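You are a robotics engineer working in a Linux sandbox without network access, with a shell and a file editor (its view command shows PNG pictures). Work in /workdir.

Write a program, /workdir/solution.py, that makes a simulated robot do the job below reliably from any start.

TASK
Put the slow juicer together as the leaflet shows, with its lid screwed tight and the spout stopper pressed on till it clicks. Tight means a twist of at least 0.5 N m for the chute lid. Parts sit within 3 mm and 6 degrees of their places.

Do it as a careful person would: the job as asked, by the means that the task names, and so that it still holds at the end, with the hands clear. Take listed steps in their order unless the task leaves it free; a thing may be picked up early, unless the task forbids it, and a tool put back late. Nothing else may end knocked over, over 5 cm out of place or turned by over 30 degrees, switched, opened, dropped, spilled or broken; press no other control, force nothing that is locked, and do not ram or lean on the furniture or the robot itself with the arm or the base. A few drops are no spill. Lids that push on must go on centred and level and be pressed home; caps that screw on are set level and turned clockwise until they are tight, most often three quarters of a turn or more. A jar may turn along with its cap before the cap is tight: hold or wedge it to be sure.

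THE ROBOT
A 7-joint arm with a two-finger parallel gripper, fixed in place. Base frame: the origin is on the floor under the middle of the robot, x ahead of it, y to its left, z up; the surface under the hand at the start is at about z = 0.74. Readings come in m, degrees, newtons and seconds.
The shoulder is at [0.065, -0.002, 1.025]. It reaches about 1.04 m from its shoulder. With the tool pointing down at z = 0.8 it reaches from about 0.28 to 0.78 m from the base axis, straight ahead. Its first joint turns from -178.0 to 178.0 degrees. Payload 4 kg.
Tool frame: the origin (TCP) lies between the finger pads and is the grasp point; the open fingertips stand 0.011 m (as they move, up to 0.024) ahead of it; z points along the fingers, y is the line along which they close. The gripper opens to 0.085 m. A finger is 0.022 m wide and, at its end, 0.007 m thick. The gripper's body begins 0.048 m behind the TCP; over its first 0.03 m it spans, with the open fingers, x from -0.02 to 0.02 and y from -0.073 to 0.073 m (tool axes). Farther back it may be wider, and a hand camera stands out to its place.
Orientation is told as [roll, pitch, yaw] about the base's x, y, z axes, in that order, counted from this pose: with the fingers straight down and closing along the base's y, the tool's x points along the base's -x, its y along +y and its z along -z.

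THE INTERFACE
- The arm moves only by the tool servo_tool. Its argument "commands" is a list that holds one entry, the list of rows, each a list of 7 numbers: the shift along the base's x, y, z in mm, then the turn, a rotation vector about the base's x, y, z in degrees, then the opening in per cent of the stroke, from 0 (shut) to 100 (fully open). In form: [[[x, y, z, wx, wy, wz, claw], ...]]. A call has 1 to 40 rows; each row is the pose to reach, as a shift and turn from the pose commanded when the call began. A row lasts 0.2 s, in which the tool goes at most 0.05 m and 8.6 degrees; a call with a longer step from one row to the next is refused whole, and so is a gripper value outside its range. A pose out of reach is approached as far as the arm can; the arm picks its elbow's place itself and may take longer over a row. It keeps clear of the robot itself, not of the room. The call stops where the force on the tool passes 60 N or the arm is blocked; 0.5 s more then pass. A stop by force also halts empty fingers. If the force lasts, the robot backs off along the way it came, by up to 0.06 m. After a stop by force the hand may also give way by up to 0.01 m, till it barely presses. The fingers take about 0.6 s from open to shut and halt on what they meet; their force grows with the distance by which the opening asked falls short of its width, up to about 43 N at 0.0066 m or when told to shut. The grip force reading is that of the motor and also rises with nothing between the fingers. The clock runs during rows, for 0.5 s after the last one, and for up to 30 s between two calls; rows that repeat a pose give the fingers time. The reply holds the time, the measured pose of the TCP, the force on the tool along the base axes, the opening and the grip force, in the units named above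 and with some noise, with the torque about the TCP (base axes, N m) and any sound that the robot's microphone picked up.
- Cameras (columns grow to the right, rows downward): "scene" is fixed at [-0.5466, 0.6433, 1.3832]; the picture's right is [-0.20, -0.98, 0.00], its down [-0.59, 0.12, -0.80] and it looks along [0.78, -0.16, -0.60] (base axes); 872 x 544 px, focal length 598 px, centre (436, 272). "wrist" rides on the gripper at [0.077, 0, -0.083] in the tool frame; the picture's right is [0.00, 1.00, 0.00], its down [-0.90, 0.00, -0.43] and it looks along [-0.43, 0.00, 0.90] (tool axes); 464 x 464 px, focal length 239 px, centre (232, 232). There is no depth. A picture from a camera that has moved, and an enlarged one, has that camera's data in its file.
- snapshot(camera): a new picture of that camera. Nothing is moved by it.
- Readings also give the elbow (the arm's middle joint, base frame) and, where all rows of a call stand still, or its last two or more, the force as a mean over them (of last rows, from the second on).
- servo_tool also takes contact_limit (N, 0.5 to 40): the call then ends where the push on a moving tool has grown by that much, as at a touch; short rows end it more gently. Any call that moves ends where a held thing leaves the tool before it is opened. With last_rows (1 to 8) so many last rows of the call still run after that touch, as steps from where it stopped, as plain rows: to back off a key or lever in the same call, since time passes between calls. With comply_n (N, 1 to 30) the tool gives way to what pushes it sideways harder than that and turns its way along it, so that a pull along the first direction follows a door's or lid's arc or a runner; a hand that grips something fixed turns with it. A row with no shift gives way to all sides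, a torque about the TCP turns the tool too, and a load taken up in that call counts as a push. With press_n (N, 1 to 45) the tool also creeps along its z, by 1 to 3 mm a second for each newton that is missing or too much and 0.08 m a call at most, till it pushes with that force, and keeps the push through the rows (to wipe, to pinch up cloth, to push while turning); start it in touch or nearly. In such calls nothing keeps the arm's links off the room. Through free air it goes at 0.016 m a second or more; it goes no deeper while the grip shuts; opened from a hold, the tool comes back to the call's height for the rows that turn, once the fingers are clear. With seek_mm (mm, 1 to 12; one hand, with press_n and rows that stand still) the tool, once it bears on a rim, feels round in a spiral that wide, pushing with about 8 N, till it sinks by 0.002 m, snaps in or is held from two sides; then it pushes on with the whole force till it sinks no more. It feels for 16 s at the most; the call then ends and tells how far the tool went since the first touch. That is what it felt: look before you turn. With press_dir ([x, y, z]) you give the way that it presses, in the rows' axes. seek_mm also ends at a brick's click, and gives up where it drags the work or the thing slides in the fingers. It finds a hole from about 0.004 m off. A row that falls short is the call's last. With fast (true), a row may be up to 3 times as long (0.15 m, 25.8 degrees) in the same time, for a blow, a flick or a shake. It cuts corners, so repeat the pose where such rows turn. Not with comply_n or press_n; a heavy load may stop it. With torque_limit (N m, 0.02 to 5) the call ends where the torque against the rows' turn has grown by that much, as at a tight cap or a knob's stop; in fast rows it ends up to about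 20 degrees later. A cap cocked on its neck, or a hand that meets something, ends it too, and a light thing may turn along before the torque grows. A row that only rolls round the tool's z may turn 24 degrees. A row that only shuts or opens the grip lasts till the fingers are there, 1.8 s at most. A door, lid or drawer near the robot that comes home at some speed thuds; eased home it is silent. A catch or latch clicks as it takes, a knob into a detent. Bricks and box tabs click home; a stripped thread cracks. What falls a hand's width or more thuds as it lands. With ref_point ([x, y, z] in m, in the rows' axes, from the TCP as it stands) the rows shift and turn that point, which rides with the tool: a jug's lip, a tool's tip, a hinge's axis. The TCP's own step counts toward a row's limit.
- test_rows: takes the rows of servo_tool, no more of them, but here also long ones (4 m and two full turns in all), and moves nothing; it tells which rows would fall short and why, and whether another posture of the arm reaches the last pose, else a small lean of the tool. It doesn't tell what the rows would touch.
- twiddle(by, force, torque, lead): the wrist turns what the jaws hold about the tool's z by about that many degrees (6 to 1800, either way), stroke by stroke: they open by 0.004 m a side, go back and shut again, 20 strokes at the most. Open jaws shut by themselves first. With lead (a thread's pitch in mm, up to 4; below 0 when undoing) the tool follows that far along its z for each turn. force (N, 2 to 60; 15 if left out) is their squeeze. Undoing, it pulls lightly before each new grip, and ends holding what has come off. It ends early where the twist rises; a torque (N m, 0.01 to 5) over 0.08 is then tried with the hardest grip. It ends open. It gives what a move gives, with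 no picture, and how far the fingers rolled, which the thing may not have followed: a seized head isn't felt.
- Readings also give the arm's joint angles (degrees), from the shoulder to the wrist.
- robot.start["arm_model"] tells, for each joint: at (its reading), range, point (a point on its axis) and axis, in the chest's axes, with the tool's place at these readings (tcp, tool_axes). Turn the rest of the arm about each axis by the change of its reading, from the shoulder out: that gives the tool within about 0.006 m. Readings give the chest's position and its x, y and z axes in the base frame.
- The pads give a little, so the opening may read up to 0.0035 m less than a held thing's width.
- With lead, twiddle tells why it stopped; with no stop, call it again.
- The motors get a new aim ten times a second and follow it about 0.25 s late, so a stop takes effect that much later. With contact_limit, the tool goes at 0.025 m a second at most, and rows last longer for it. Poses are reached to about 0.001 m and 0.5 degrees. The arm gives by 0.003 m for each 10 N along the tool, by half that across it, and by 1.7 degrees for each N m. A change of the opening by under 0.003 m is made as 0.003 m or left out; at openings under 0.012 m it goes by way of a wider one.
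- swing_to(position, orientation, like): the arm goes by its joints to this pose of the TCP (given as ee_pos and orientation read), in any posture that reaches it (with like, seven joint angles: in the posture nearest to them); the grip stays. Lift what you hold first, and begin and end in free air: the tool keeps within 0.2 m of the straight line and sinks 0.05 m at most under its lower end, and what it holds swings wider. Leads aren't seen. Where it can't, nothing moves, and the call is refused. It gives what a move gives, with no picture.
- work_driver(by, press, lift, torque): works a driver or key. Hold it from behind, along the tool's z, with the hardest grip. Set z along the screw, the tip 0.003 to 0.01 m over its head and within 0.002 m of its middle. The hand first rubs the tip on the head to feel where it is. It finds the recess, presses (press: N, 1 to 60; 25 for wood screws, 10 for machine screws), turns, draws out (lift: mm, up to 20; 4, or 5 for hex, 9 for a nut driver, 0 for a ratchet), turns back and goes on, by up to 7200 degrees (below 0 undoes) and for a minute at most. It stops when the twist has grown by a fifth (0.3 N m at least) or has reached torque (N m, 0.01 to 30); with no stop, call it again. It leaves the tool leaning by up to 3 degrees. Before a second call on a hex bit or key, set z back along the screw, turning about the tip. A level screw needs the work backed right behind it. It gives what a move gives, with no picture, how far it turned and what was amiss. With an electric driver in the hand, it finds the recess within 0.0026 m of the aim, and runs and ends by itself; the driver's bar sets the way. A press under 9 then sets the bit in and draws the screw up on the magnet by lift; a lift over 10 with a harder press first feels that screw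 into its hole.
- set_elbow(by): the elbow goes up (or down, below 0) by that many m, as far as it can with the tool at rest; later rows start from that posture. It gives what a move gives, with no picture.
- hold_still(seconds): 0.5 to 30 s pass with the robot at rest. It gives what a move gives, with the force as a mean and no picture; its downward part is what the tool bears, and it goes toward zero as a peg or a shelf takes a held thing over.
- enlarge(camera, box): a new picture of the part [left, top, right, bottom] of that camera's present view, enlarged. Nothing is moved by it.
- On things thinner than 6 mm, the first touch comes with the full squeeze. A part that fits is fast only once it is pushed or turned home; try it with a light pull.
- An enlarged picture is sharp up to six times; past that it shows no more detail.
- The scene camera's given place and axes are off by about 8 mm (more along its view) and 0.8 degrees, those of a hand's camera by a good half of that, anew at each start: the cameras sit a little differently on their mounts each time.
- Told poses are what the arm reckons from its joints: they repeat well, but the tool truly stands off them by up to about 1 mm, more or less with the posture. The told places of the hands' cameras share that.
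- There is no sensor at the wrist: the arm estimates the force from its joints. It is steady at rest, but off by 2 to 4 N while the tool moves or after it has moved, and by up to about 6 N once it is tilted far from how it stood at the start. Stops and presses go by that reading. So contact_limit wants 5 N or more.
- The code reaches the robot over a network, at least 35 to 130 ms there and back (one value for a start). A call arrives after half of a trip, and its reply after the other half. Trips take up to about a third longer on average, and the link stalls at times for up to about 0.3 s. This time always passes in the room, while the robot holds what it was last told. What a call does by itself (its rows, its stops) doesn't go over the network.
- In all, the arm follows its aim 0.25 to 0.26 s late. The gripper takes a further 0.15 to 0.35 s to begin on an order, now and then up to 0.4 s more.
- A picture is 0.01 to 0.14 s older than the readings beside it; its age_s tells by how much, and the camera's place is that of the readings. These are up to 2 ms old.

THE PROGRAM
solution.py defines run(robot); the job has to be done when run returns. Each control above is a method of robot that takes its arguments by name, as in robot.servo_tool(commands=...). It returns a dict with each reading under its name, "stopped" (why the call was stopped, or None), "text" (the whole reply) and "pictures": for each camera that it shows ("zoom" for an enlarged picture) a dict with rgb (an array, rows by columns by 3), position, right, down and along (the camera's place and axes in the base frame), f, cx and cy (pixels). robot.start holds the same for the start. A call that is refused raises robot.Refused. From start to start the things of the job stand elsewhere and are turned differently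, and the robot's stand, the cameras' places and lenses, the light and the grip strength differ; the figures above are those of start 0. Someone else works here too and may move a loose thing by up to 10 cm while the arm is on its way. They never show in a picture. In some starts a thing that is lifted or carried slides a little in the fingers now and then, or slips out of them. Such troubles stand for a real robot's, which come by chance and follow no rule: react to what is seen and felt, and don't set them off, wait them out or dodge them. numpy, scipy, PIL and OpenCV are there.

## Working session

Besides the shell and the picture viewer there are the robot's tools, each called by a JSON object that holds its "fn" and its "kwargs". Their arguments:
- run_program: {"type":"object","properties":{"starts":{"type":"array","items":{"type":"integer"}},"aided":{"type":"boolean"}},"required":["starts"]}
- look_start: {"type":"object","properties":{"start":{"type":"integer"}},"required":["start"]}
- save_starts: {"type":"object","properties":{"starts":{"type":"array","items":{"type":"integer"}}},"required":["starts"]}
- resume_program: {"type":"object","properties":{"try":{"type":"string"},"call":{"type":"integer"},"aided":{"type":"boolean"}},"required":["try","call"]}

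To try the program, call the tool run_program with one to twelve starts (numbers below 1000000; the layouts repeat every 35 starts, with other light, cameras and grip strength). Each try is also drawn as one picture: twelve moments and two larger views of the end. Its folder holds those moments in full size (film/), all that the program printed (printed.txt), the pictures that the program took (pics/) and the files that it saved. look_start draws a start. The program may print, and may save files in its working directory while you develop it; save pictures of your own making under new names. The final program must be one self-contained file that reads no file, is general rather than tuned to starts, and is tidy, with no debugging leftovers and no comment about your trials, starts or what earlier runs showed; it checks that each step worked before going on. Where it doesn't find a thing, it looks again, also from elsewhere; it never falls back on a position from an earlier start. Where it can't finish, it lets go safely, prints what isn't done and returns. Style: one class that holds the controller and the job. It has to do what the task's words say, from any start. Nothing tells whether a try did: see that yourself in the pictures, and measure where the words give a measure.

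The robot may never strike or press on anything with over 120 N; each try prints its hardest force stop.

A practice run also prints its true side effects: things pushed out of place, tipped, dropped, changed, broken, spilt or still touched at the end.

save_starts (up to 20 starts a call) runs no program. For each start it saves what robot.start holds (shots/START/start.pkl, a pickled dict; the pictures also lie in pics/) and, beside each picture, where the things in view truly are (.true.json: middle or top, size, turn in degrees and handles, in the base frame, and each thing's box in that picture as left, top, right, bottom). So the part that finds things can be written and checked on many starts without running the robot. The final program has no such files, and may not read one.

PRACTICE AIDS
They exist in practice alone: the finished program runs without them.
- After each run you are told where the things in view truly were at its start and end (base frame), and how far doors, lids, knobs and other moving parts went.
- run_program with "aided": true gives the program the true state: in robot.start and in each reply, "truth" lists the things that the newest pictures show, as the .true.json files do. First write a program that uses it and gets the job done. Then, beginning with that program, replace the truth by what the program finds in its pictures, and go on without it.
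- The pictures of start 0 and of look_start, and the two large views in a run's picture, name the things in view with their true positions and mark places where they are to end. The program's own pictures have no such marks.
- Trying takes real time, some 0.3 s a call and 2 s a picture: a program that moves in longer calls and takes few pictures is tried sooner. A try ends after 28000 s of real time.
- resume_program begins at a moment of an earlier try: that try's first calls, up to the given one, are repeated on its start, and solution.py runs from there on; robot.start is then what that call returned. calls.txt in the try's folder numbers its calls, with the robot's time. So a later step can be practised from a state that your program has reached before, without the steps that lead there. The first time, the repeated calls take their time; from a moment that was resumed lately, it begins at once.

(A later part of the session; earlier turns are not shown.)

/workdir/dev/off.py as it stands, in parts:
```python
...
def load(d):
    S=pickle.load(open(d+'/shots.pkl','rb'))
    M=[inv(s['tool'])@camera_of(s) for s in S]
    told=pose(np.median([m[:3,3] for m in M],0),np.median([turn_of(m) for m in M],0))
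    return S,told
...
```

```bash
cd /workdir && cat src/c_arm.py src/d_sight.py
```

```text
# ---------------------------------------------------------------- the arm and its hand

def tip_ahead(opening):
    """How far the fingertips stand ahead of the TCP: the fingers swing on parallel links."""
    return np.sqrt(57.15 ** 2 - (opening / 2 - 6.2) ** 2) - 33.15


def hand_balls(opening):
    """Balls (x, y, z, radius) that fill the fingers, the hand and its camera, in the tool frame."""
    half, tip = opening / 2, tip_ahead(opening)
    side = [(x, half + r, tip - back, r) for x in (-7, 7) for r, back in ((4, 4), (5, 17), (6, 30))]
    side += [(0, half + 17, tip - 52, 14), (0, half / 2 + 37, tip / 2 - 61, 14), (0, 58, -72, 14),
             (70, 25, -100, 20)]
    body = [(0, 0, -68, 20)] + [(0, 0, -back, 44) for back in range(115, 340, 40)]
    return np.vstack([side, np.array(side) * (1, -1, 1, 1), body])


def wrist_of(tool):
    return apply(tool, (0, 0, -WRIST_TO_TCP)) - SHOULDER


def roll_of(tool):
    """About what the last joint reads at this pose."""
    return wrapped(yaw_of(tool @ DOWN) - heading(wrist_of(tool)) - 180)


def strain(tool):
    """0 for an easy pose of the tool, more towards the arm's limits, infinite beyond them."""
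    wrist = wrist_of(tool)
    stretch, roll = norm(wrist), abs(roll_of(tool))
    if stretch > 724 or norm(wrist[:2]) < 230 or roll > 140:
        return np.inf
    slope = np.arcsin(wrist[2] / stretch) - np.arccos(
        min(1, (stretch ** 2 + FOREARM ** 2 - UPPER_ARM ** 2) / (2 * stretch * FOREARM)))
    bend = angle_between(np.append(np.cos(slope) * unit(wrist[:2]), np.sin(slope)), tool[:3, 2])
    if bend > 112:
        return np.inf
    return max(0, stretch - 705) / 8 + max(0, bend - 102) / 4 + (roll / 100) ** 4


def way_between(start, goal):
    """Poses one row apart that lead the wrist round the shoulder from start to goal."""
    def split(tool):
        wrist, level = wrist_of(tool), tool @ DOWN
        return np.array([heading(wrist), norm(wrist[:2]), tool[2, 3], roll_of(tool),
                         *turn_of(spin(-yaw_of(level)) @ level)])

    def join(bearing, radius, height, roll, *lean):
        tool = spin(bearing + roll + 180) @ pose((0, 0, height), lean) @ DOWN
        radius = min(radius, np.sqrt(max(728 ** 2 - wrist_of(tool)[2] ** 2, 0)))
        tool[:2, 3] = (radius * ring(np.radians(bearing)) - wrist_of(tool))[:2]
        return tool

    a, b = split(start), split(goal)
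    count = 1
    while True:
        way = [start] + [join(*(a + (b - a) * i / count)) for i in range(1, count + 1)]
        longest = max(max(norm(q[:3, 3] - p[:3, 3]) / 40, norm(turn_of(q @ inv(p))) / 7.5)
                      for p, q in zip(way, way[1:]))
        if longest <= 1 or count > 200:
            return way[1:]
        count = int(count * longest) + 1


# ---------------------------------------------------------------- what a model looks like

def outline(solid, eye, spacing):
    """Points and tangents of the edges of a solid as seen from eye, hidden ones included."""
    points, tangents, lines = [np.zeros((0, 3))], [np.zeros((0, 3))], []
    if solid.faces is None:
        for r, z in solid.circles:
            angles = np.linspace(0, 2 * np.pi, max(20, int(2 * np.pi * r / spacing)), endpoint=False)
            points.append(solid.centre + r * ring(angles) + (0, 0, z))
            tangents.append(ring(angles + np.pi / 2))
        x, y, z = eye - solid.centre
        for (r0, z0), (r1, z1) in zip(solid.profile, solid.profile[1:]):
            if solid.sides and z1 > z0 + 5:
                grazing = (r0 + (r1 - r0) * (z - z0) / (z1 - z0)) / (np.hypot(x, y) + 1e-9)
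                if abs(grazing) < 0.9:
                    for out in ring(np.arctan2(y, x) + np.arccos(grazing) * np.array([-1, 1])):
                        lines.append(solid.centre + [r0 * out + (0, 0, z0), r1 * out + (0, 0, z1)])
    else:
        rays = solid.corners - eye
        axes = np.linalg.svd(rays.mean(0)[None])[2]
        hull = cv2.convexHull(np.float32(rays @ axes[1:].T / (rays @ axes[:1].T)), returnPoints=False)
        lines = zip(solid.corners[hull[:, 0]], solid.corners[np.roll(hull[:, 0], 1)])
    for a, b in lines:
        count = int(norm(b - a) / spacing + 0.7)
        points.append(a + np.outer(np.arange(count) + 0.5, b - a) / max(count, 1))
        tangents.append(np.tile(unit(b - a), (count, 1)))
    return np.vstack(points), np.vstack(tangents)


def hidden(solids, points, eye):
    """Which of the points the opaque solids hide from eye."""
    rays = unit(eye - points)
    result = np.zeros(len(points), bool)
    for solid in solids:
        if solid.faces is not None:
            slope = rays @ solid.faces[:, :3].T + 1e-12
            meet = -(points @ solid.faces[:, :3].T + solid.faces[:, 3] + 0.3) / slope
            result |= np.where(slope < 0, meet, 0).max(1) < np.where(slope > 0, meet, np.inf).min(1)
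        elif not solid.clear:
            (r0, z0), (r1, z1) = solid.profile[:-1].T, solid.profile[1:].T + [[0], [0.01]]
            (x, y, z), (u, v, w) = (points - solid.centre).T[..., None], rays.T[..., None]
            flare = (r1 - r0) / (z1 - z0)
            radius = r0 + flare * (z - z0)
            a, b = u * u + v * v - (flare * w) ** 2 + 1e-12, x * u + y * v - radius * flare * w
            square = b * b - a * (x * x + y * y - radius * radius)
            for sign in (-1, 1):
                meet = (sign * np.sqrt(np.maximum(square, 0)) - b) / a
                along = (z + meet * w - z0) / (z1 - z0)
                result |= ((square > 0) & (meet > 1) & (along > 0) & (along < 1)).any(1)
    return result


def visible_edges(thing, at, eye):
    """The edge points and tangents of a part at a pose that it does not hide itself."""
    eye = apply(inv(at), eye)
    points, tangents = map(np.vstack, zip(*[outline(s, eye, thing.radius / 11) for s in thing.solids]))
    seen = ~hidden(thing.solids, points, eye)
    return apply(at, points[seen]), tangents[seen] @ at[:3, :3].T


def hand_mask(view):
    """1 where the hand camera's picture is free of the fingers, else 0."""
    half, tip = view.opening / 2, tip_ahead(view.opening)
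    mask = np.ones(view.image.shape[:2], np.uint8)
    pieces = [(12, [(half - 0.7, tip + 1), (half + 8, tip + 1), (half + 15, tip - 10),
                    (half + 15, tip - 50), (half - 0.7, tip - 50)]),
              (20, [(half - 1, tip - 39), (half + 14, tip - 36), (half + 33, tip - 45), (73, -75),
                    (60, -95), (4, -80)]),
              (20, [(0, -65), (20, -65), (60, -90), (0, -90)]), (38, [(0, -78), (40, -78), (40, -85), (0, -85)])]
    for depth, corners in pieces:
        for side in (-1, 1):
            points = [(x, side * y, z) for y, z in corners for x in (-depth, depth)]
            pixels = np.clip(project(view, apply(view.tool, points)), -3e4, 3e4)
            cv2.fillConvexPoly(mask, cv2.convexHull(pixels.astype(np.int32)), 0)
    return mask.astype(np.float32)


# ---------------------------------------------------------------- what a picture shows

def camera_of(picture):
    """The pose that a picture tells of its camera."""
    axes = Rotation.from_matrix(np.transpose([picture[k] for k in ("right", "down", "along")]))
    return pose(1000 * np.array(picture["position"]), axes.as_rotvec(degrees=True))


def view_of(picture, **more):
    return SimpleNamespace(image=cv2.GaussianBlur(np.float32(picture["rgb"]), (0, 0), 0.7), maps={},
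                           f=picture["f"], centre=(picture["cx"] - 0.5, picture["cy"] - 0.5), **more)


def mounted(view, mount):
    """Sets up a view of the hand camera for this pose of the camera on the tool."""
    view.camera, view.maps = view.tool @ mount, {}
    view.free = hand_mask(view)
    return view


def project(view, points):
    local = apply(inv(view.camera), points)
    return np.float32(local[..., :2] / np.maximum(local[..., 2:], 1) * view.f + view.centre)


def sample(image, pixels):
    values = cv2.remap(image, pixels.reshape(len(pixels), -1, 2), None, cv2.INTER_LINEAR)
    return values.reshape(pixels.shape[:-1] + image.shape[2:])


def ramp(value, zero, one):
    return np.clip((value - zero) / (one - zero), 0, 1)


def colour_map(view, colour):
    """For each pixel, from 0 to 1, how well it fits the named colour."""
    if colour not in view.maps:
        hue, saturation, value = cv2.split(cv2.cvtColor(view.image / 255, cv2.COLOR_RGB2HSV))
        middle, half, saturations, values = COLOURS[colour]
        view.maps[colour] = np.float32(
            ramp(abs(wrapped(hue - middle)), half + 5, half) * view.free
            * ramp(saturation, *saturations) * ramp(value / np.percentile(value, 85), *values))
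    return view.maps[colour]


def edge_maps(view, slack):
    """For 12 directions: is there such an edge within slack pixels, more than usual thereabouts?"""
    if slack not in view.maps:
        dx, dy = (cv2.Scharr(view.image, -1, *order) / 32 for order in ((1, 0), (0, 1)))
        xx, xy, yy = (cv2.GaussianBlur(p.mean(2), (0, 0), 0.6) for p in (dx * dx, dx * dy, dy * dy))
        energy, across = xx + yy, np.degrees(np.arctan2(2 * xy, xx - yy))
        crest = ramp(energy / (cv2.GaussianBlur(energy, (0, 0), 2) + 1e-6), 0.6, 1.1)
        strength = crest * energy / (energy + 0.5 + 4 * np.percentile(energy, 35)) * view.free
        disc = cv2.getStructuringElement(cv2.MORPH_ELLIPSE, (2 * slack + 1,) * 2)
        maps = [cv2.dilate(np.float32(strength * np.exp(-(wrapped(across - 30 * k - 180) / 32) ** 2)), disc)
                for k in range(12)]
        maps = [(m - cv2.blur(m, (8 * slack + 13,) * 2)) * view.free for m in maps]
        view.maps[slack] = np.pad(np.array(maps)[:, 1:-1, 1:-1], ((0, 0), (1, 1), (1, 1)))
    return view.maps[slack]


def coloured_spots(thing, at):
    """Each colour of a part, with a few points that should show it."""
    return [(s.colour, apply(at, 0.92 * s.skin[::len(s.skin) // 37 + 1] + 0.08 * s.skin.mean(0)))
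            for s in thing.solids if s.colour]


def scan(thing, views, at, shifts, step):
    """Scores the part at a pose moved by each of the shifts, which lie about step apart."""
    edges, colours, room = np.zeros((3, len(shifts)))
    for view in views:
        height, width = view.free.shape
        middle = apply(at, (0, 0, thing.height / 2))
        if (abs(project(view, middle) - width / 2) > 0.65 * width).any():
            continue
        lens = np.array([[view.f, 0, view.centre[0] + 0.5], [0, view.f, view.centre[1] + 0.5], [0, 0, 1]])
        lens = lens @ inv(view.camera)[:3]
        moves = np.float32(lens[:, :3] @ shifts.T)[:, None]

        def pixels(points):
            u, v, w = np.float32(apply(lens, points).T)[..., None] + moves
            return (np.int32(np.clip(v / w, 0, height - 1)) * width + np.int32(np.clip(u / w, 0, width - 1)))

        points, tangents = visible_edges(thing, at, view.camera[:3, 3])
        points, tangents = points[::len(points) // 150 + 1], tangents[::len(points) // 150 + 1]
        direction = np.int32(np.round(heading((project(view, points + tangents) - project(view, points)).T) / 15))
        maps = edge_maps(view, int(np.clip(0.55 * step * view.f / apply(lens, middle)[2] + 0.4, 1, 9)))
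        edges += maps.take(pixels(points) + direction[:, None] % 12 * width * height).mean(0)
        for colour, spots in coloured_spots(thing, at):
            where = pixels(spots)
            colours += colour_map(view, colour).take(where).mean(0)
            room += view.free.take(where).mean(0)
    return edges * (colours + 0.02) / (room + 0.02)


def edge_offsets(thing, view, at, others, reach):
    """Looks across each edge of the model, up to reach mm, for the edge in the picture.

    Gives the points, the directions looked along, the offsets found and the trust in them.
    """
    eye = view.camera[:3, 3]
    points, tangents = visible_edges(thing, at, eye)
    seen = sample(view.free, project(view, points)) > 0.99
    for other, where in others:
        seen &= ~hidden(other.solids, apply(inv(where), points), apply(inv(where), eye))
    seen[0] = True
    points, tangents = points[seen], tangents[seen]
    normals = unit(np.cross(points - eye, tangents))
    pixel = max(norm(points.mean(0) - eye) / view.f, 0.12)
    reach = max(reach, 2 * pixel)
    steps = span(reach + 2 * pixel, pixel / 2)
    strip = (points[:, None, None] + steps[:, None, None] * normals[:, None, None]
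             + span(3 * pixel, 1.5 * pixel)[:, None] * tangents[:, None, None])
    profile = sample(view.image, project(view, strip)).mean(2)
    slope = norm(profile[:, 4:] - profile[:, :-4], axis=2)
    before, here, after = slope[:, :-2], slope[:, 1:-1], slope[:, 2:]
    offsets = steps[3:-3] + pixel / 4 * (after - before) / np.maximum(2 * here - before - after, 1e-6)
    trust = (here > before) * (here >= after) * here ** 2 / (here ** 2 + 25 + 0.1 * here.max(1)[:, None] ** 2)
    best = np.arange(len(points)), np.argmax(trust * np.exp(-(steps[3:-3] / reach) ** 2), 1)
    return SimpleNamespace(points=points, normals=normals, trust=trust[best], share=seen.mean(),
                           offsets=np.clip(offsets[best], -reach, reach), blur=np.hypot(0.25, 0.5 * pixel))


def refine(thing, views, at, freedom, others=(), reach=3.0, prior=None, mount_freedom=(1e-3,) * 6):
    """Pulls a pose onto the edges in the views by robust least squares.

    freedom tells how far it may stray from the prior along and about the base's axes, and
    mount_freedom the same of the camera on the tool. The result holds the pose, the camera's
    correction, the share of the part that is in sight and the quality of the match (0 to 1).
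    """
    prior, nudge = at if prior is None else prior, np.eye(4)
    stiffness = np.diag(1 / np.square([*freedom, *mount_freedom]))
    for window in np.append(np.geomspace(reach, 1.0, 7), [1.0, 1.0]):
        middle = apply(at, (0, 0, thing.height / 2))
        strayed = np.concatenate([middle - apply(prior, (0, 0, thing.height / 2)), turn_of(at @ inv(prior)),
                                  nudge[:3, 3], turn_of(nudge)])
        matrix, pull, fits, shares = stiffness.copy(), -stiffness @ strayed, [], []
        for view in views:
            view = SimpleNamespace(**{**vars(view), "camera": view.camera @ nudge})
            found = edge_offsets(thing, view, at, others, window)
            normals, eye, axes = found.normals, view.camera[:3, 3], view.camera[:3, :3]
            rows = np.hstack([normals, np.radians(np.cross(found.points - middle, normals)),
                              -normals @ axes, np.radians(np.cross(eye - found.points, normals)) @ axes])
            fits.append(found.trust / (1 + (found.offsets / max(window / 1.5, 2 * found.blur)) ** 2) ** 2)
            weights = fits[-1] / found.blur ** 2 / 10
            matrix += rows.T * weights @ rows
            pull += rows.T @ (weights * found.offsets)
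            shares.append(found.share)
        step = np.linalg.solve(matrix, pull)
        at = pose(middle + step[:3], step[3:6]) @ pose(-middle) @ at
        nudge = nudge @ pose(step[6:9], step[9:])
    colours = room = 0.02
    for view in views:
        for colour, spots in coloured_spots(thing, at):
            seen = np.ones(len(spots), bool)
            for other, where in others:
                seen &= ~hidden(other.solids, apply(inv(where), spots), apply(inv(where), view.camera[:3, 3]))
            colours += np.mean(seen * sample(colour_map(view, colour), project(view, spots)))
            room += np.mean(seen * sample(view.free, project(view, spots)))
    fits = np.concatenate(fits)
    edges = fits.sum() / (len(fits) + 5)
    return SimpleNamespace(at=at, nudge=nudge, share=max(shares), edges=edges, colour=colours / room,
                           quality=edges * ramp(colours / room, 0.1, 0.6))
```

```bash
cd /workdir && cat dev/aided.py
```

```text
import pickle
for f in ('a_geom','b_parts','c_arm'): exec(open(f'/workdir/src/{f}.py').read())
np.set_printoptions(precision=1,suppress=True,linewidth=200)
TN={'base':'juicer base','bowl':'juicer bowl','auger':'pressing auger','hopper':'feed hopper','pusher':'fruit pusher'}
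class Job:
    def __init__(s,robot):
        s.robot=robot; s.truth={}; s.shots=[]; s.read(robot.start); s.opening=STROKE; s.at={}; s.held=None; s.load=None
        p=robot.start['pictures']['wrist']; C=np.eye(4); C[:3,:3]=np.stack([p['right'],p['down'],p['along']],1); C[:3,3]=np.array(p['position'])*1e3
        s.mount=inv(s.tool)@C; s.f=p['f']
    def read(s,r):
        for t in r.get('truth') or []: s.truth[t['name']]=t
        if 'ee_pos' not in r: return r
        s.last=r; s.tool=pose(np.array(r['ee_pos'])*1e3,Rotation.from_euler('xyz',r['orientation'],degrees=True).as_rotvec(degrees=True))@DOWN
        s.width=r['grip_width']*1e3; s.force=np.array(r['force']); return r
    def follow(s,way,**k):
        for i in range(0,len(way),40):
            rows=[[*(q[:3,3]-s.tool[:3,3]),*turn_of(q@inv(s.tool)),min(100,100*s.opening/STROKE)] for q in way[i:i+40]]
            r=s.read(s.robot.servo_tool(commands=[np.array(rows).tolist()],**k))
            if r.get('heard'): print('   heard',r['heard'],r['clock'])
            if r['stopped']:
                if 'as much as was asked' not in r['stopped']: print('   STOP',r['clock'],r['stopped'],s.tool[:3,3])
                return False
        e=norm(s.tool[:3,3]-way[-1][:3,3])
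        if e>4 and not k: print('   off by',e,r['joint angles'])
        return True
    def move(s,goal,**k): return s.follow(way_between(s.tool,goal),**k)
    def fingers(s,w): s.opening=w; s.follow([s.tool]*2)
    def cloud(s,*without):
        return np.vstack([apply(s.at[p.name],p.skin) for p in [BASE]+STEPS if p.name in s.at and not any(p is w for w in without)]+[[[0,0,0]]])
    def travel(s,goal):
        cloud=s.cloud(s.load); balls=hand_balls(s.width)
        if s.load: balls=np.vstack([balls,np.c_[apply(s.held,s.load.skin[::7]),np.full(len(s.load.skin[::7]),5)]])
        z=max(s.tool[2,3],goal[2,3])
        for q in way_between(s.tool,goal):
            c=apply(q,balls[:,:3]); near=norm(c[:,None,:2]-cloud[None,::5,:2],axis=2)<balls[:,3:]+25
            z=max(z,(np.where(near,cloud[::5,2],760).max(1)+25-(c[:,2]-balls[:,3]-q[2,3])).max())
        way=[s.tool]
        for q in (raised(s.tool,z-s.tool[2,3]),raised(goal,z-goal[2,3]),goal): way+=way_between(way[-1],q)
        return s.follow(way[1:])
    def snap(s,tag,c=None,rad=None):
        if c is None: r=s.robot.snapshot(camera='wrist'); p=r['pictures']['wrist']
        else:
            d=apply(inv(s.tool@s.mount),c); w=np.clip(s.f*rad/d[2],39,232); u,v=np.clip(232+s.f*d[:2]/d[2],w,464-w)
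            r=s.robot.enlarge(camera='wrist',box=[int(u-w),int(v-w),int(u-w)+int(2*w),int(v-w)+int(2*w)]); p=r['pictures']['zoom']
        s.read(r); s.shots.append(dict(p,tag=tag,tool=s.tool,width=s.width,truth=dict(s.truth),fresh=[t['name'] for t in r.get('truth') or []],held=s.held,q=s.last['joint angles']))
    def true(s,p):
        t=s.truth[TN.get(p.name,p.name)]; off={'base':2,'bowl':7}.get(p.name,0)
        z=t['foot_top_z'][0]*1e3
        return pose((*np.array(t['centre'][:2])*1e3,TRAY if abs(z-744)<1.1 else z),(0,0,t['yaw']))@pose((0,off,0)),t['tilt']
    def view_pose(s,target,dist,roll,lean=0):
        b=heading(target-SHOULDER)
        for l in range(lean,60,3):
            T=spin(b)@pose(turn=(0,-l,0))@spin(180+roll)@DOWN
            T[:3,3]=target-apply(T@s.mount,dist*unit(np.array([0,-.22,1])))
            if strain(T)-(roll_of(T)/100)**4<1: return T
    def crowding(s,tool,opening,tree):
        b=hand_balls(opening); c=apply(tool,b[:,:3]); gap=np.minimum(tree.query(c)[0],tree.query(c+(0,0,25))[0])-b[:,3]
        return (np.maximum(0,12-gap)**2).sum()/60
    def plan(s,p,at,goal):
        g=p.grip; tree=cKDTree(s.cloud(p)); best=(np.inf,None,None)
        up0=max(25,TRAY+110-at[2,3]); up1=p.seat.entry+25-p.seat.z-p.seat.drop
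        def cost(T,w,up):
            c=max(strain(T),strain(raised(T,up)))
            return c if c==np.inf else c+s.crowding(T,w,tree)
        for lean in sorted(span(45,5),key=abs):
            if abs(lean)/4>best[0]: break
            tip=max(g.tip,g.floor+11*abs(np.sin(np.radians(lean))))
            if tip>p.height-3.5: continue
            for flip in (0,180) if g.radius else (0,):
                d=.65*(p.height-tip); G=pose((0,g.radius,tip),(-g.slope,0,0))@pose((0,0,d*np.cos(np.radians(lean))),(0,0,flip))@pose(turn=(0,lean,0))@DOWN@pose((0,0,d-tip_ahead(g.width)))
                holds=[spin(y)@G for y in range(0,360,10)]
                a=np.array([cost(at@h,g.opening,up0) for h in holds]); b=np.array([cost(goal@h,g.release,up1) for h in holds])
                i,j=(np.argmin(a+b),)*2 if p.keyed else (a.argmin(),b.argmin())
                if a[i]+b[j]+abs(lean)/4<best[0]: best=(a[i]+b[j]+abs(lean)/4,at@holds[i],goal@holds[j],lean,a[i],b[j])
        return best
    def rel(s,p):
        T,t=s.true(p); d=inv(s.at['base'])@T
        return f'{d[:3,3]-(p.seat.x,0,p.seat.z)} tilt {t} yaw {yaw_of(d):.0f}'
    def fit(s,p):
        n=p.name; g=p.grip; mid=(0,0,p.height/2); rad=(105 if p.keyed else max(p.radius,p.height*.6))+15
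        base=s.at['base']; goal=base@pose((p.seat.x,0,p.seat.z+p.seat.drop))
        if p is STOPPER: goal[:2,3]=apply(s.at['bowl'],(-88,0,0))[:2]
        if p is SIEVE: goal[:2,3]=s.at['juice cup'][:2,3]
        at=s.at[n]; pl=s.plan(p,at,goal)
        if pl[0]>15 and p.keyed:
            pl,goal=min(((s.plan(p,at,goal@spin(a)),goal@spin(a)) for a in (45,-45,135,180,-135)),key=lambda x:x[0][0]); print('   two stages')
        if pl[1] is None: print(n,'no plan'); return None
        print(n,s.last['clock'],'lean',pl[3],'costs %.1f %.1f rolls %.0f %.0f'%(*pl[4:],roll_of(pl[1]),roll_of(pl[2])))
        _,pick,put=pl[:3]; s.opening=g.opening
        def moved(tag):
            T,t=s.true(p)
            if norm(T[:3,3]-at[:3,3])>4: print('   MOVED',tag,T[:3,3]-at[:3,3],yaw_of(T)-yaw_of(at),t); s.at[n]=T; return True
        s.travel(raised(pick,max(50,TRAY+135-pick[2,3])) if not g.slope else pick@pose((0,0,-70))); s.snap(n+'|wide'); s.snap(n+'|hover',apply(at,mid),rad)
        if moved('hover'): return False
        ok=s.move(pick,contact_limit=8); s.snap(n+'|at',apply(at,mid),rad)
        if moved('at') or not ok: print('   ok',ok,s.tool[2,3]-pick[2,3]); s.move(raised(s.tool,80)); return False
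        s.fingers(0); s.held=inv(s.tool)@at; s.load=p; w=s.width; q0=s.last['joint angles']
        over=raised(put,p.seat.entry+25-p.seat.z-p.seat.drop)
        ok=s.move(raised(s.tool,15)) and s.travel(over) and s.move(over); s.snap(n+'|held',apply(s.tool@s.held,(0,0,p.height/2-15)),rad+25)
        T,t=s.true(p); err=T[:3,3]-(s.tool@s.held)[:3,3]
        print('   w %.1f %.1f F %.0f'%(w,s.width,s.last['grasp_force']),'in hand',err,'tilt',t,'q',np.round(q0)[[2,3,5,6]],np.round(s.last['joint angles'])[[2,3,5,6]])
        if not ok or s.width<g.width-3:
            s.robot.hold_still(seconds=2); s.snap(n+'|lost'); s.read(s.robot.snapshot(camera='scene')); T,t=s.true(p); s.load=s.held=None
            print('   LOST at',s.tool[:3,3],'from',at[:3,3],'now',T[:3,3],t); s.at[n]=T; s.opening=85
            for r in (-60,60): s.travel(s.view_pose(np.r_[T[:2,3],770],300,r)); s.snap(n+'|lost')
            return False if t<8 else None
        if abs(err).max()>1.6 and t<3 : put=pose(-err)@put; s.move(pose(-err)@over)
        s.move(raised(put,-3 if p.seat.drop<10 else 0),contact_limit=8 if p is not SEAL else 30); print('   short %.1f'%(s.tool[2,3]-put[2,3]),s.force)
        if p is STOPPER:
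            inw=base[:3,0]; aim=s.tool.copy(); t0=s.tool.copy(); 
            for i in range(25):
                r=s.read(s.robot.servo_tool(commands=[[[*(inw[:2]*1.5),-1.5,0,0,0,0]]]))
                if r.get('heard') or s.force[2]>45: break
            print('   push',i,r.get('heard'),s.force@inw,s.force[2],(s.tool-t0)[:3,3])
            s.read(s.robot.servo_tool(commands=[[[*(-inw[:2]*1.5*i),1.2*i,0,0,0,0]]]))
        s.fingers(g.release); s.load=s.held=None
        if p is SEAL:
            s.move(raised(s.tool,22)); s.fingers(16); T=spin(yaw_of(s.tool@DOWN))@DOWN; T[:3,3]=apply(base,(0,0,185)); s.move(T); s.follow([s.tool]*12,press_n=32); print('   pressed',s.tool[2,3]-740,s.force)
        if p is LID:
            T=spin(heading(base[:3,3]-SHOULDER)+180+115)@DOWN; T[:3,3]=apply(base,(0,0,250)); s.move(T); s.fingers(0); t0=s.last['ft_torque'][2]; y0=roll_of(s.tool)
            s.follow([s.tool@spin(6*i) for i in range(1,35)],press_n=8,torque_limit=.5); y1=roll_of(s.tool); L=[]
            for i in range(12):
                r=s.read(s.robot.servo_tool(commands=[[[0,0,-.1,0,0,-4,0]]])); L.append('%.2f/%.0f'%(r['ft_torque'][2]-t0,s.truth['chute lid']['yaw']))
            print('   turned %.0f'%(y0-y1),*L); s.fingers(g.release)
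        if p is HOPPER: s.move(s.tool@pose((0,0,-30)))
        s.move(raised(s.tool,40))
        s.travel(s.view_pose(apply(goal,mid),200,np.clip(roll_of(s.tool),-100,100))); s.snap(n+'|done',apply(goal,mid),max(rad,50)); print('   done',s.rel(p))
        T,t=s.true(p); s.at[n]=T
        if p.keyed and abs(wrapped(yaw_of(T)-yaw_of(base)))>6: return False
        return True
    def run(s):
        for p in [BASE]+STEPS:
            if TN.get(p.name,p.name) in s.truth: s.at[p.name]=s.true(p)[0]
        c=apply(s.at['base'],(0,0,100))
        for roll,d in ((110,330),(40,230),(-40,330),(-110,230)):
            s.travel(s.view_pose(c,d,roll)); s.snap('base|wide'); s.snap('base|cal',c,110)
        for a in (-33,33):
            t=SHOULDER+apply(spin(a),c-SHOULDER); t[:2]=SHOULDER[:2]+unit((t-SHOULDER)[:2])*(norm((c-SHOULDER)[:2])+60); t[2]=760
            s.travel(s.view_pose(t,430,0,15)); s.snap('survey|wide')
        for p in [BASE]+STEPS:
            T=s.true(p)[0]
            if p.name in s.at and norm((T-s.at[p.name])[:3,3])>3: print('   MOVED early',p.name,(T-s.at[p.name])[:3,3])
            s.at[p.name]=T
        for p in STEPS:
            for k in range(4):
                r=s.fit(p)
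                if r is not False: break
            if r is None and (p is BOWL or p is LID): break
def run(robot):
    j=Job(robot)
    try: j.run()
    finally: pickle.dump(j.shots,open('shots.pkl','wb')); print('\n'*3+' '*3000)
```

```bash
cd /workdir && cat dev/off.py dev/press.py tmp/t1.py tmp/t2.py tmp/t3.py tmp/mm.py; cat solution.py; ls runs
```

```text
import pickle,glob,time,sys
for f in ('a_geom','b_parts','c_arm','d_sight'): exec(compile(open(f'/workdir/src/{f}.py').read(),f,'exec'))
np.set_printoptions(precision=2,suppress=True,linewidth=200)
TN={'base':'juicer base','bowl':'juicer bowl','auger':'pressing auger','hopper':'feed hopper','pusher':'fruit pusher'}
P={p.name:p for p in [BASE]+STEPS}
RUNS=sorted(glob.glob('/workdir/runs/01[34]_*'))
def load(d):
    S=pickle.load(open(d+'/shots.pkl','rb'))
    M=[inv(s['tool'])@camera_of(s) for s in S]
    told=pose(np.median([m[:3,3] for m in M],0),np.median([turn_of(m) for m in M],0))
    return S,told
def V(s,told,mount): return mounted(view_of(s,tool=camera_of(s)@inv(told),opening=s['width']),mount)
def true(s,p):
    t=s['truth'][TN.get(p.name,p.name)]; off={'base':2,'bowl':7}.get(p.name,0); z=t['foot_top_z'][0]*1e3
    if t['tilt']: z=t['centre'][2]*1e3-p.height/2
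    return pose((*np.array(t['centre'][:2])*1e3,TRAY if abs(z-744)<1.1 else z),(0,0,t['yaw']))@pose((0,off,0))
def draw(view,items,text='',sc=1,others=()):
    im=np.uint8(view.image[:,:,::-1]).copy(); im[...,0][view.free<.5]=90
    im=cv2.resize(im,None,fx=sc,fy=sc,interpolation=cv2.INTER_CUBIC if sc>1 else cv2.INTER_AREA)
    for p,at in items:
        f=edge_offsets(p,view,at,others,1.); q=f.trust/(1+(f.offsets/max(.67,2*f.blur))**2)**2
        for uv,k in zip(project(view,f.points),q): cv2.circle(im,tuple(np.int32(np.clip((uv+.5)*sc*16-8,-1e5,1e5))),14,(0,255,0) if k>.4 else (255,0,255),-1,cv2.LINE_AA,4)
    cv2.putText(im,text,(3,14),0,.45,(0,0,0),3); cv2.putText(im,text,(3,14),0,.45,(255,255,0),1); return im
def sheet(ims,cols,f='/workdir/tmp/a.png'):
    ims=list(ims)
    while len(ims)%cols: ims.append(ims[0]*0)
    cv2.imwrite(f,np.vstack([np.hstack(ims[i:i+cols]) for i in range(0,len(ims),cols)]))
from aided import *
def go(robot,mode):
    s=Job.__new__(Job); s.robot=robot; s.truth={}; s.shots=[]; s.read(robot.start); s.opening=0; s.held=None
    s.read(robot.snapshot(camera='scene')); s.snap('a')
    B=s.true(BOWL)[0]
    def log(t):
        print(t,apply(inv(B),s.tool[:3,3]),turn_of(inv(B)@s.tool@inv(T)@B),'F',s.force@B[:3,:3],s.width,s.last.get('heard',''),'bowl',s.truth['juicer bowl']['tilt'],'st',s.truth['spout stopper']['foot_top_z'][0],s.truth['spout stopper']['tilt'])
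    c=s.tool[:3,3].copy(); s.fingers(32); s.move(raised(s.tool,45))
    T=min((B@pose((0,0,52+24+3),(0,0,a)) @DOWN for a in ((90,-90) if mode=='C' else (0,180))),key=lambda T:abs(roll_of(T))); T[:2,3]=c[:2]+B[:2,0]*(8 if mode=='C' else -3)
    s.opening=19 if mode=='C' else 0; s.move(raised(T,25)); s.move(T,contact_limit=8); s.move(T); log('at'); F0=s.force
    def step(d): return s.read(robot.servo_tool(commands=[[[*(B[:3,:3]@d),0,0,0,100*s.opening/STROKE]]]))
    tot=0
    for i in range(26):
        F=(s.force-F0)@B[:3,:3]
        want=max(11,.42*(F[2]+3)) if mode=='C' else .6*(F[2]+3)*(F[2]>2)
        d=np.array([np.clip(.7*(want+F[0]),-3,4),np.clip(.6*F[1],-2,2),0 if mode=='C' and -F[0]<8 else -2.2]); tot=tot+d
        r=step(d); log('.')
        if r.get('heard') or F[2]>42: break
    step(-tot); log('b'); s.move(raised(s.tool,40)); log('e')
import sys; sys.path.insert(0,'dev')
from off import *
TOP=part('top',BASE.solids[1:3]); ims=[]; out={}
for d in RUNS:
    S,told=load(d); t0=time.time()
    vs=[V(s,told,told) for s in S if s['tag']=='base|cal']; ws=[V(s,told,told) for s in S if s['tag']=='base|wide']; T=true(S[7],BASE)
    A=[];b=[]
    for v in vs:
        sh=grid(span(24,2),span(24,2),span(24,4))@v.camera[:3,:3].T
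        sc=scan(TOP,[v],T,sh,2); r=refine(TOP,[v],pose(sh[sc.argmax()])@T,(20,20,20,.1,.1,.1),reach=1.5)
        A.append(np.c_[np.eye(3)[:,:2],-v.camera[:3,:3]]); b.append(r.at[:3,3]-(0,0,TABLE))
    x=np.linalg.lstsq(np.vstack(A),np.concatenate(b),rcond=None)[0]; m=told@pose(x[2:]); at=T.copy(); at[:2,3]=x[:2]
    r=refine(BASE,[mounted(v,m) for v in vs+ws],at,(20,20,.3,.05,.05,5),reach=3,mount_freedom=(10,10,10,1,1,1)); m=m@r.nudge; e=inv(told)@m
    print(d[-8:],'lin',x[2:],'mount',e[:3,3],turn_of(e),'base err',(inv(T)@r.at)[:3,3],'%.1f'%yaw_of(inv(T)@r.at),'q %.2f %.2f t %.1f'%(r.edges,r.colour,time.time()-t0)); out[d]=m,r.at
    if len(ims)<4: ims+=[draw(mounted(v,m),[(BASE,r.at)],sc=1.7) for v in (vs[0],ws[1])]
sheet(ims,2); pickle.dump(out,open('tmp/mounts.pkl','wb'))
import sys; sys.path.insert(0,'dev')
from off import *
M=pickle.load(open('tmp/mounts.pkl','rb')); ims=[]
d=RUNS[int(sys.argv[1])]; S,told=load(d); m=M[d][0]
for p in STEPS:
    ss=[[s for s in S if s['tag']==p.name+t][0] for t in ('|hover','|at')]; vs=[V(s,told,m) for s in ss]; T=true(ss[0],p)
    r=refine(p,vs,T,(5,5,.3,.05,.05,3),reach=2)
    ims+=[draw(v,[(p,r.at)],f'{p.name} {(r.at-T)[:3,3]} {r.edges:.2f} {r.colour:.2f}',1.05) for v in vs[int(sys.argv[2]):][:1]]
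sheet(ims,4)
import sys; sys.path.insert(0,'dev')
from off import *
from scipy import ndimage as ndi
M=pickle.load(open('tmp/mounts.pkl','rb'))
D={d:load(d) for d in RUNS[:7]}
S,told=load('runs/004_start15'); m15=np.load('tmp/m15.npy'); m=told@pose(m15[:3]*1e3,np.degrees(m15[3:6]))
vb=[V(s,told,m) for s in S if s['tag']=='juicer base']; r=refine(BASE,vb,true(S[-1],BASE),(5,5,.1,.05,.05,2),mount_freedom=(5,5,5,1,1,1)); m4=m@r.nudge; S4,told4=S,told; B4=r.at
def tens(v):
    im=v.image; gx,gy=cv2.Scharr(im,5,1,0)/32,cv2.Scharr(im,5,0,1)/32; a,b,c=(gx*gx).sum(2),(gx*gy).sum(2),(gy*gy).sum(2)
    return np.dstack([a-c,2*b,a+c])*v.free[...,None]
for p in [BASE]+STEPS:
    if len(sys.argv)>1 and p.name not in sys.argv[1:]: continue
    data=[]
    vs=[V(s,told4,m4) for s in S4 if s['tag']==TN.get(p.name,p.name)]; r=refine(p,vs,true(S4[-1],p),(5,5,.05,.05,.05,3),reach=2); data+=[(v,r.at) for v in vs]
    for d,(S,told) in D.items():
        ss=[[s for s in S if s['tag']==p.name+t][0] for t in ('|hover','|at')] if p is not BASE else [S[3],S[7]]; vs=[V(s,told,M[d][0]) for s in ss]
        r=refine(p,vs,true(ss[0],p),(5,5,.05,.05,.05,3),reach=2)
        if r.edges>.4: data+=[(v,r.at) for v in vs]
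    print(p.name,len(data))
    t=np.arange(48)*2*np.pi/48; TS=[tens(v) for v,_ in data]
    for so in p.solids:
        if so.faces is not None:
            lo,hi=so.corners.min(0),so.corners.max(0); x=np.r_[lo[0],hi[0],lo[1],hi[1],lo[2],hi[2],(20,40) if len(so.corners)>8 else (0,0)]
            def q(x):
                b=block(x[:2],x[2:4],x[4:6],None,x[6:]); th=SimpleNamespace(solids=[b],radius=20 if x[1]-x[0]<100 else 60); oth=SimpleNamespace(solids=[o for o in p.solids if o is not so])
                F=[edge_offsets(th,v,at,[(oth,at)],1.5) for v,at in data]
                return np.concatenate([f.trust/(1+(f.offsets/.6)**2) for f in F]).mean()
            best=q0=q(x)
            for st in (2,1,.5,.25):
                for i in range(8 if x[6] else 6):
                    for sg in (1,-1):
                        while True:
                            y=x.copy(); y[i]+=sg*st; s=q(y)
                            if s<=best+1e-3: break
                            best,x=s,y
            print('   block',x,'%.2f -> %.2f'%(q0,best)); continue
        o=[]
        for r0,z0 in so.profile:
            if r0==0: continue
            g=grid(span(2.4,.2)+r0,span(3,.25)+z0); tot=0; n=0
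            for (v,at),T in zip(data,TS):
                P0=so.centre+r0*ring(t)+(0,0,z0); vis=~hidden(p.solids,P0,apply(inv(at),v.camera[:3,3]))&(sample(v.free,project(v,apply(at,P0)))>.9)
                if not vis.any(): continue
                tt=unit(project(v,apply(at,P0+ring(t+np.pi/2)))-project(v,apply(at,P0)))[vis]
                G=sample(T,project(v,apply(at,so.centre+g[:,0,None,None]*ring(t[vis])+g[:,1,None,None]*np.array([0,0,1]))))
                al=-(G[...,0]*(tt[:,0]**2-tt[:,1]**2)+G[...,1]*2*tt[:,0]*tt[:,1])/(G[...,2]+1e-6)
                tot=tot+(np.clip(al,0,1)**16*np.log1p(np.sqrt(G[...,2])/2)).sum(1); n+=vis.sum()
            if n>30:
                k=tot.argmax(); e='*' if any((so.circles==(r0,z0)).all(1)) else ''; o.append(f'{e}({r0:g},{z0:g}){tot[len(g)//2]/n:.2f}>({g[k,0]:.1f},{g[k,1]:.1f}){tot[k]/n:.2f}')
        print('  ',*o)
import sys,cv2,pickle,re,numpy as np,glob
# size cols  run:regex ...
sz=int(sys.argv[1]); cols=int(sys.argv[2]); ims=[]
for a in sys.argv[3:]:
  r,pat=a.split(':',1)
  for d in sorted(glob.glob('runs/'+r)):
    for k,s in enumerate(pickle.load(open(d+'/shots.pkl','rb'))):
        if not re.search(pat,f"{k} {s['tag']}"): continue
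        im=s['rgb'][:,:,::-1]
        if im.shape[1]>im.shape[0]: im=im[:,164:708]
        im=cv2.resize(im,(sz,sz),interpolation=cv2.INTER_AREA); cv2.putText(im,f"{d.split('start')[-1]}/{k} {s['tag']}",(3,14),0,0.45,(255,255,0),1); ims.append(im)
while len(ims)%cols: ims.append(ims[0]*0)
cv2.imwrite('tmp/a.png',np.vstack([np.hstack(ims[i:i+cols]) for i in range(0,len(ims),cols)]))
import sys; sys.path.insert(0,'/workdir/dev')
from press import go
def run(robot): go(robot,'D')
002_start0
003_start15
004_start15
005_start15
006_start15
007_start15
008_start15
009_start15
010_start15
011_start15
012_start15
013_start17
014_start0
014_start1
014_start11
014_start16
014_start2
014_start3
014_start6
014_start9
015_start0
016_start0
017_start2
018_start0
019_start2
020_start0
021_start0
```

```bash
cd /workdir && cat src/a_geom.py src/b_parts.py; python3 -c "
import pickle
S=pickle.load(open('runs/004_start15/shots.pkl','rb'))
print(len(S),S[0].keys()); print([(s['tag'],s.get('camera')) for s in S])
"
```

```text
"""Puts the slow juicer together, part by part in the order of its leaflet.

Lengths are in mm and angles in degrees. A pose is a 4 x 4 matrix; a part's own frame has its
origin in the middle of its foot and z up its axis. Parts are found by matching the edges and
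colours of simple solid models to the pictures of the hand camera.
"""
from types import SimpleNamespace

import cv2
import numpy as np
from numpy.linalg import inv, norm
from scipy.spatial import ConvexHull, cKDTree
from scipy.spatial.transform import Rotation

TABLE, TRAY = 740.0, 744.0
SHOULDER = np.array([60.0, 0.0, 1025.0])
UPPER_ARM, FOREARM, WRIST_TO_TCP = 421.0, 314.0, 310.0
STROKE = 85.3
DOWN = np.diag([-1.0, 1.0, -1.0, 1.0])


# ---------------------------------------------------------------- geometry

def pose(shift=(0, 0, 0), turn=(0, 0, 0)):
    """The pose, or stack of poses, with this translation and rotation vector."""
    shift, turn = np.broadcast_arrays(np.asarray(shift, float), np.asarray(turn, float))
    result = np.zeros(shift.shape[:-1] + (4, 4))
    result[..., :3, :3] = Rotation.from_rotvec(np.radians(turn)).as_matrix()
    result[..., :3, 3] = shift
    result[..., 3, 3] = 1
    return result


def spin(angle):
    return pose(turn=(0, 0, angle))


def raised(at, height):
    return pose((0, 0, height)) @ at


def apply(at, points):
    return np.asarray(points) @ at[:3, :3].T + at[:3, 3]


def unit(vectors):
    return vectors / (norm(vectors, axis=-1, keepdims=True) + 1e-9)


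def ring(angles):
    return np.stack([np.cos(angles), np.sin(angles), np.zeros_like(angles)], -1)


def heading(vector):
    return np.degrees(np.arctan2(vector[1], vector[0]))


def wrapped(angle):
    return (angle + 180) % 360 - 180


def turn_of(at):
    return Rotation.from_matrix(at[:3, :3]).as_rotvec(degrees=True)


def angle_between(a, b):
    return np.degrees(np.arccos(np.clip(unit(a) @ unit(b), -1, 1)))


def tilt_of(at):
    return np.degrees(np.arccos(np.clip(at[2, 2], -1, 1)))


def yaw_of(at):
    """The turn about the vertical that is left when the tilt is taken out."""
    return np.degrees(np.arctan2(at[1, 0] - at[0, 1], at[0, 0] + at[1, 1]))


def grid(*axes):
    return np.stack(np.meshgrid(*axes, indexing="ij"), -1).reshape(-1, len(axes)).astype(float)


def span(reach, step):
    return np.arange(-round(reach / step), round(reach / step) + 1) * step


# ---------------------------------------------------------------- the parts

# A colour: its hue, how far the hue may differ, and the saturations and relative brightnesses
# at which it does not fit and at which it fits fully.
COLOURS = {
    "black": (0, 180, (-1, 0), (0.65, 0.45)),
    "pale": (0, 180, (0.6, 0.45), (0.3, 0.5)),
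    "red": (0, 14, (0.35, 0.5), (0.05, 0.15)),
    "brown": (22, 10, (0.4, 0.55), (0.9, 0.7)),
    "yellow": (46, 10, (0.55, 0.7), (0.1, 0.2)),
    "green": (100, 35, (0.25, 0.4), (0.03, 0.1)),
}


def lathe(profile, edges, colour=None, x=0, clear=False, sides=True):
    """A solid of revolution about the vertical through (x, 0).

    profile lists its (radius, height) corners, edges those of them that show as a circle.
    """
    profile, centre = np.array(profile, float), np.array([x, 0.0, 0.0])
    skin = []
    for a, b in zip(profile, profile[1:]):
        count = int(norm(b - a) / 7) + 1
        for r, z in a + np.outer(np.arange(count) + 0.5, b - a) / count:
            skin.append(r * ring(np.linspace(0, 2 * np.pi, int(r) + 4, endpoint=False)) + (x, 0, z))
    return SimpleNamespace(profile=profile, circles=profile[list(edges)], centre=centre, faces=None,
                           colour=colour, clear=clear, sides=sides, skin=np.vstack(skin))


def block(xs, ys, zs, colour=None, rounding=(0, 0)):
    """A box; its upright edges at the low and the high end of x may be rounded."""
    corners = []
    for sx, sy, z in grid((-1, 1), (-1, 1), zs):
        r = rounding[int(sx > 0)]
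        arc = r * (ring(np.linspace(0, np.pi / 2, 7 if r else 1)) - (1, 1, 0)) * (sx, sy, 0)
        corners.append(arc + (xs[int(sx > 0)], ys[int(sy > 0)], z))
    corners = np.vstack(corners)
    faces = ConvexHull(corners).equations
    skin = grid(*[np.linspace(a + 2, b - 2, int((b - a) / 12) + 2) for a, b in (xs, ys, zs)])
    skin = skin[(skin @ faces[:, :3].T + faces[:, 3]).max(1) < 0]
    return SimpleNamespace(corners=corners, faces=faces, colour=colour, clear=False, skin=skin)


def grip(tip, width, opening, release, radius=0, floor=2.5, slope=0):
    """How a part is held: the fingertips at (radius, tip), no corner of them lower than floor."""
    return SimpleNamespace(**locals())


def seat(x, z, entry, drop=0):
    """Where a part's foot ends on the base, where it may first touch, and how far it is let slide."""
    return SimpleNamespace(**locals())


def part(name, solids, grip=None, seat=None, keyed=False):
    skin = np.vstack([solid.skin for solid in solids])
    radius, height = solids[0].profile.max(0)
    return SimpleNamespace(**locals())


BASE = part("base", [
    lathe([(66, 0), (66, 60), (64, 95), (60.5, 115), (0, 115)], (), "red", sides=False),
    lathe([(61, 115.5), (61, 122.5), (58, 122.5), (56.5, 119.5)], (0, 1, 2)),
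    lathe([(6, 115), (6, 151.3), (4, 155), (0, 155)], (1, 2)),
    block((-150, 150), (-44, 44), (0, 9.7), "black", (20, 40)),
    block((-12.5, -8), (-70, -61.5), (112, 136), "black"),
    block((8, 12.5), (-70, -61.5), (112, 136), "black"),
], keyed=True)
CUP = [(0, 0), (30, 0), (31.5, 85), (28.5, 85), (27, 4), (0, 4)]
JUICE_CUP = part("juice cup", [lathe(CUP, (1, 2, 3, 4), "pale", clear=True)],
                 grip(60, 62.4, 85, 76), seat(-108, 9.7, 14))
PULP_CUP = part("pulp cup", [lathe(CUP, (1, 2, 3), "black")],
                grip(60, 62.4, 85, 76), seat(108, 9.7, 14))
SIEVE = part("foam sieve", [
    lathe([(0, 0), (20, 0), (26.5, 16), (31.5, 17), (31.5, 24), (25.5, 24), (24, 16), (18, 2), (0, 2)],
          (3, 4, 5), "pale"),
], grip(16, 62.8, 84, 76), seat(-108, 79, 95))
BOWL = part("bowl", [
    lathe([(7, 0), (55.5, 0), (55.5, 75), (52.5, 75), (52.5, 4), (7, 4)], (1, 2, 3, 4, 5), clear=True),
    lathe([(7, 28), (7, 39), (0, 39)], (1,), "black", x=-88),
    block((55, 104), (-11, 11), (14, 34), "black"),
    block((-6, 6), (-69, -56), (7, 17), "red"),
], grip(48, 4, 26, 18, radius=54), seat(0, 115, 155), keyed=True)
STOPPER = part("spout stopper", [lathe([(7.5, 0), (10.5, 0), (10.5, 18), (0, 18)], (1, 2), "green")],
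               grip(4.5, 20.8, 42, 32), seat(-88, 149, 155))
SEAL = part("shaft seal", [
    lathe([(6.5, 0), (14, 0), (15, 1), (15, 11), (14, 12), (6.5, 12), (6.5, 0)], (0, 2, 3, 5), "yellow"),
], grip(3, 30, 50, 38), seat(0, 120, 155, drop=25))
CAGE = part("wiper cage", [
    lathe([(46, 49), (50.8, 49), (50.8, 58), (48, 58), (46, 55), (46, 49)], (0, 1, 2, 3), "pale"),
    lathe([(46, 0), (50.8, 0), (50.8, 8), (46, 8), (46, 0)], (0, 1, 2, 3), "pale"),
], grip(51, 6, 24, 14, radius=48.5), seat(0, 120, 190, drop=21))
BASKET = part("strainer basket", [
    lathe([(42, 53), (44.8, 66), (41.8, 66), (39, 53)], (0, 1, 2, 3), "black"),
    lathe([(39, 53), (27, 3), (16.5, 3), (16.5, 0), (30, 0), (42, 53)], (2, 4)),
], grip(56, 4.8, 24, 12, radius=43), seat(0, 120, 190, drop=16))
AUGER = part("auger", [
    lathe([(0, 0), (20, 0), (27, 38), (12, 48.5), (9, 48.5), (9, 60), (0, 60)], (2, 3, 5), "brown"),
], grip(50, 18, 40, 30, floor=48), seat(0, 132, 186))
LID = part("chute lid", [
    lathe([(59.5, 0), (59.5, 13), (58.5, 14.3), (23.5, 30), (23.5, 80), (21, 80), (21, 28), (56.3, 10)],
          (0, 2, 4, 5, 6, 7), "pale", clear=True),
], grip(50, 47.2, 70, 62, floor=33), seat(0, 180, 193, drop=5))
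HOPPER = part("hopper", [
    lathe([(24.5, 0), (27.5, 0), (27.5, 19), (46.5, 38.5), (46.5, 40), (43, 40), (21, 17), (21, 14),
           (24.5, 14), (24.5, 0)], (0, 1, 4, 5, 6), "black"),
], grip(26, 5.6, 30, 22, radius=32.3, slope=44), seat(0, 246, 260))
PUSHER = part("pusher", [
    lathe([(0, 0), (20, 0), (20, 62), (26, 63), (26, 66), (13, 72), (13, 84), (16, 90), (15, 96), (0, 96)],
          (1, 4, 7, 8), "red"),
], grip(79, 31.6, 54, 46, floor=73), seat(0, 206, 286))
STEPS = [JUICE_CUP, PULP_CUP, SIEVE, BOWL, STOPPER, SEAL, CAGE, BASKET, AUGER, LID, HOPPER, PUSHER]


74 dict_keys(['position', 'right', 'down', 'along', 'f', 'cx', 'cy', 'age_s', 'rgb', 'tag', 'p', 'R', 'width', 'camera', 'truth', 'q'])
[('full', 'wrist'), ('juicer base', 'wrist'), ('full', 'wrist'), ('juicer base', 'wrist'), ('full', 'wrist'), ('juicer base', 'wrist'), ('full', 'wrist'), ('juicer base', 'wrist'), ('full', 'wrist'), ('juicer base', 'wrist'), ('full', 'wrist'), ('juicer base', 'wrist'), ('full', 'wrist'), ('juicer base', 'wrist'), ('full', 'wrist'), ('juicer base', 'wrist'), ('full', 'wrist'), ('juicer base', 'wrist'), ('full', 'wrist'), ('juicer base', 'wrist'), ('feed hopper', 'wrist'), ('feed hopper', 'wrist'), ('full', 'wrist'), ('feed hopper', 'wrist'), ('foam sieve', 'wrist'), ('foam sieve', 'wrist'), ('full', 'wrist'), ('foam sieve', 'wrist'), ('shaft seal', 'wrist'), ('shaft seal', 'wrist'), ('full', 'wrist'), ('shaft seal', 'wrist'), ('spout stopper', 'wrist'), ('spout stopper', 'wrist'), ('full', 'wrist'), ('spout stopper', 'wrist'), ('pulp cup', 'wrist'), ('pulp cup', 'wrist'), ('full', 'wrist'), ('pulp cup', 'wrist'), ('juice cup', 'wrist'), ('juice cup', 'wrist'), ('full', 'wrist'), ('juice cup', 'wrist'), ('juicer bowl', 'wrist'), ('juicer bowl', 'wrist'), ('full', 'wrist'),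 ('juicer bowl', 'wrist'), ('chute lid', 'wrist'), ('chute lid', 'wrist'), ('full', 'wrist'), ('chute lid', 'wrist'), ('strainer basket', 'wrist'), ('strainer basket', 'wrist'), ('full', 'wrist'), ('strainer basket', 'wrist'), ('pressing auger', 'wrist'), ('pressing auger', 'wrist'), ('full', 'wrist'), ('pressing auger', 'wrist'), ('fruit pusher', 'wrist'), ('fruit pusher', 'wrist'), ('full', 'wrist'), ('fruit pusher', 'wrist'), ('wiper cage', 'wrist'), ('wiper cage', 'wrist'), ('full', 'wrist'), ('wiper cage', 'wrist'), ('claw', 'wrist'), ('claw', 'wrist'), ('claw', 'wrist'), ('claw', 'wrist'), ('claw', 'wrist'), ('claw', 'wrist')]
```

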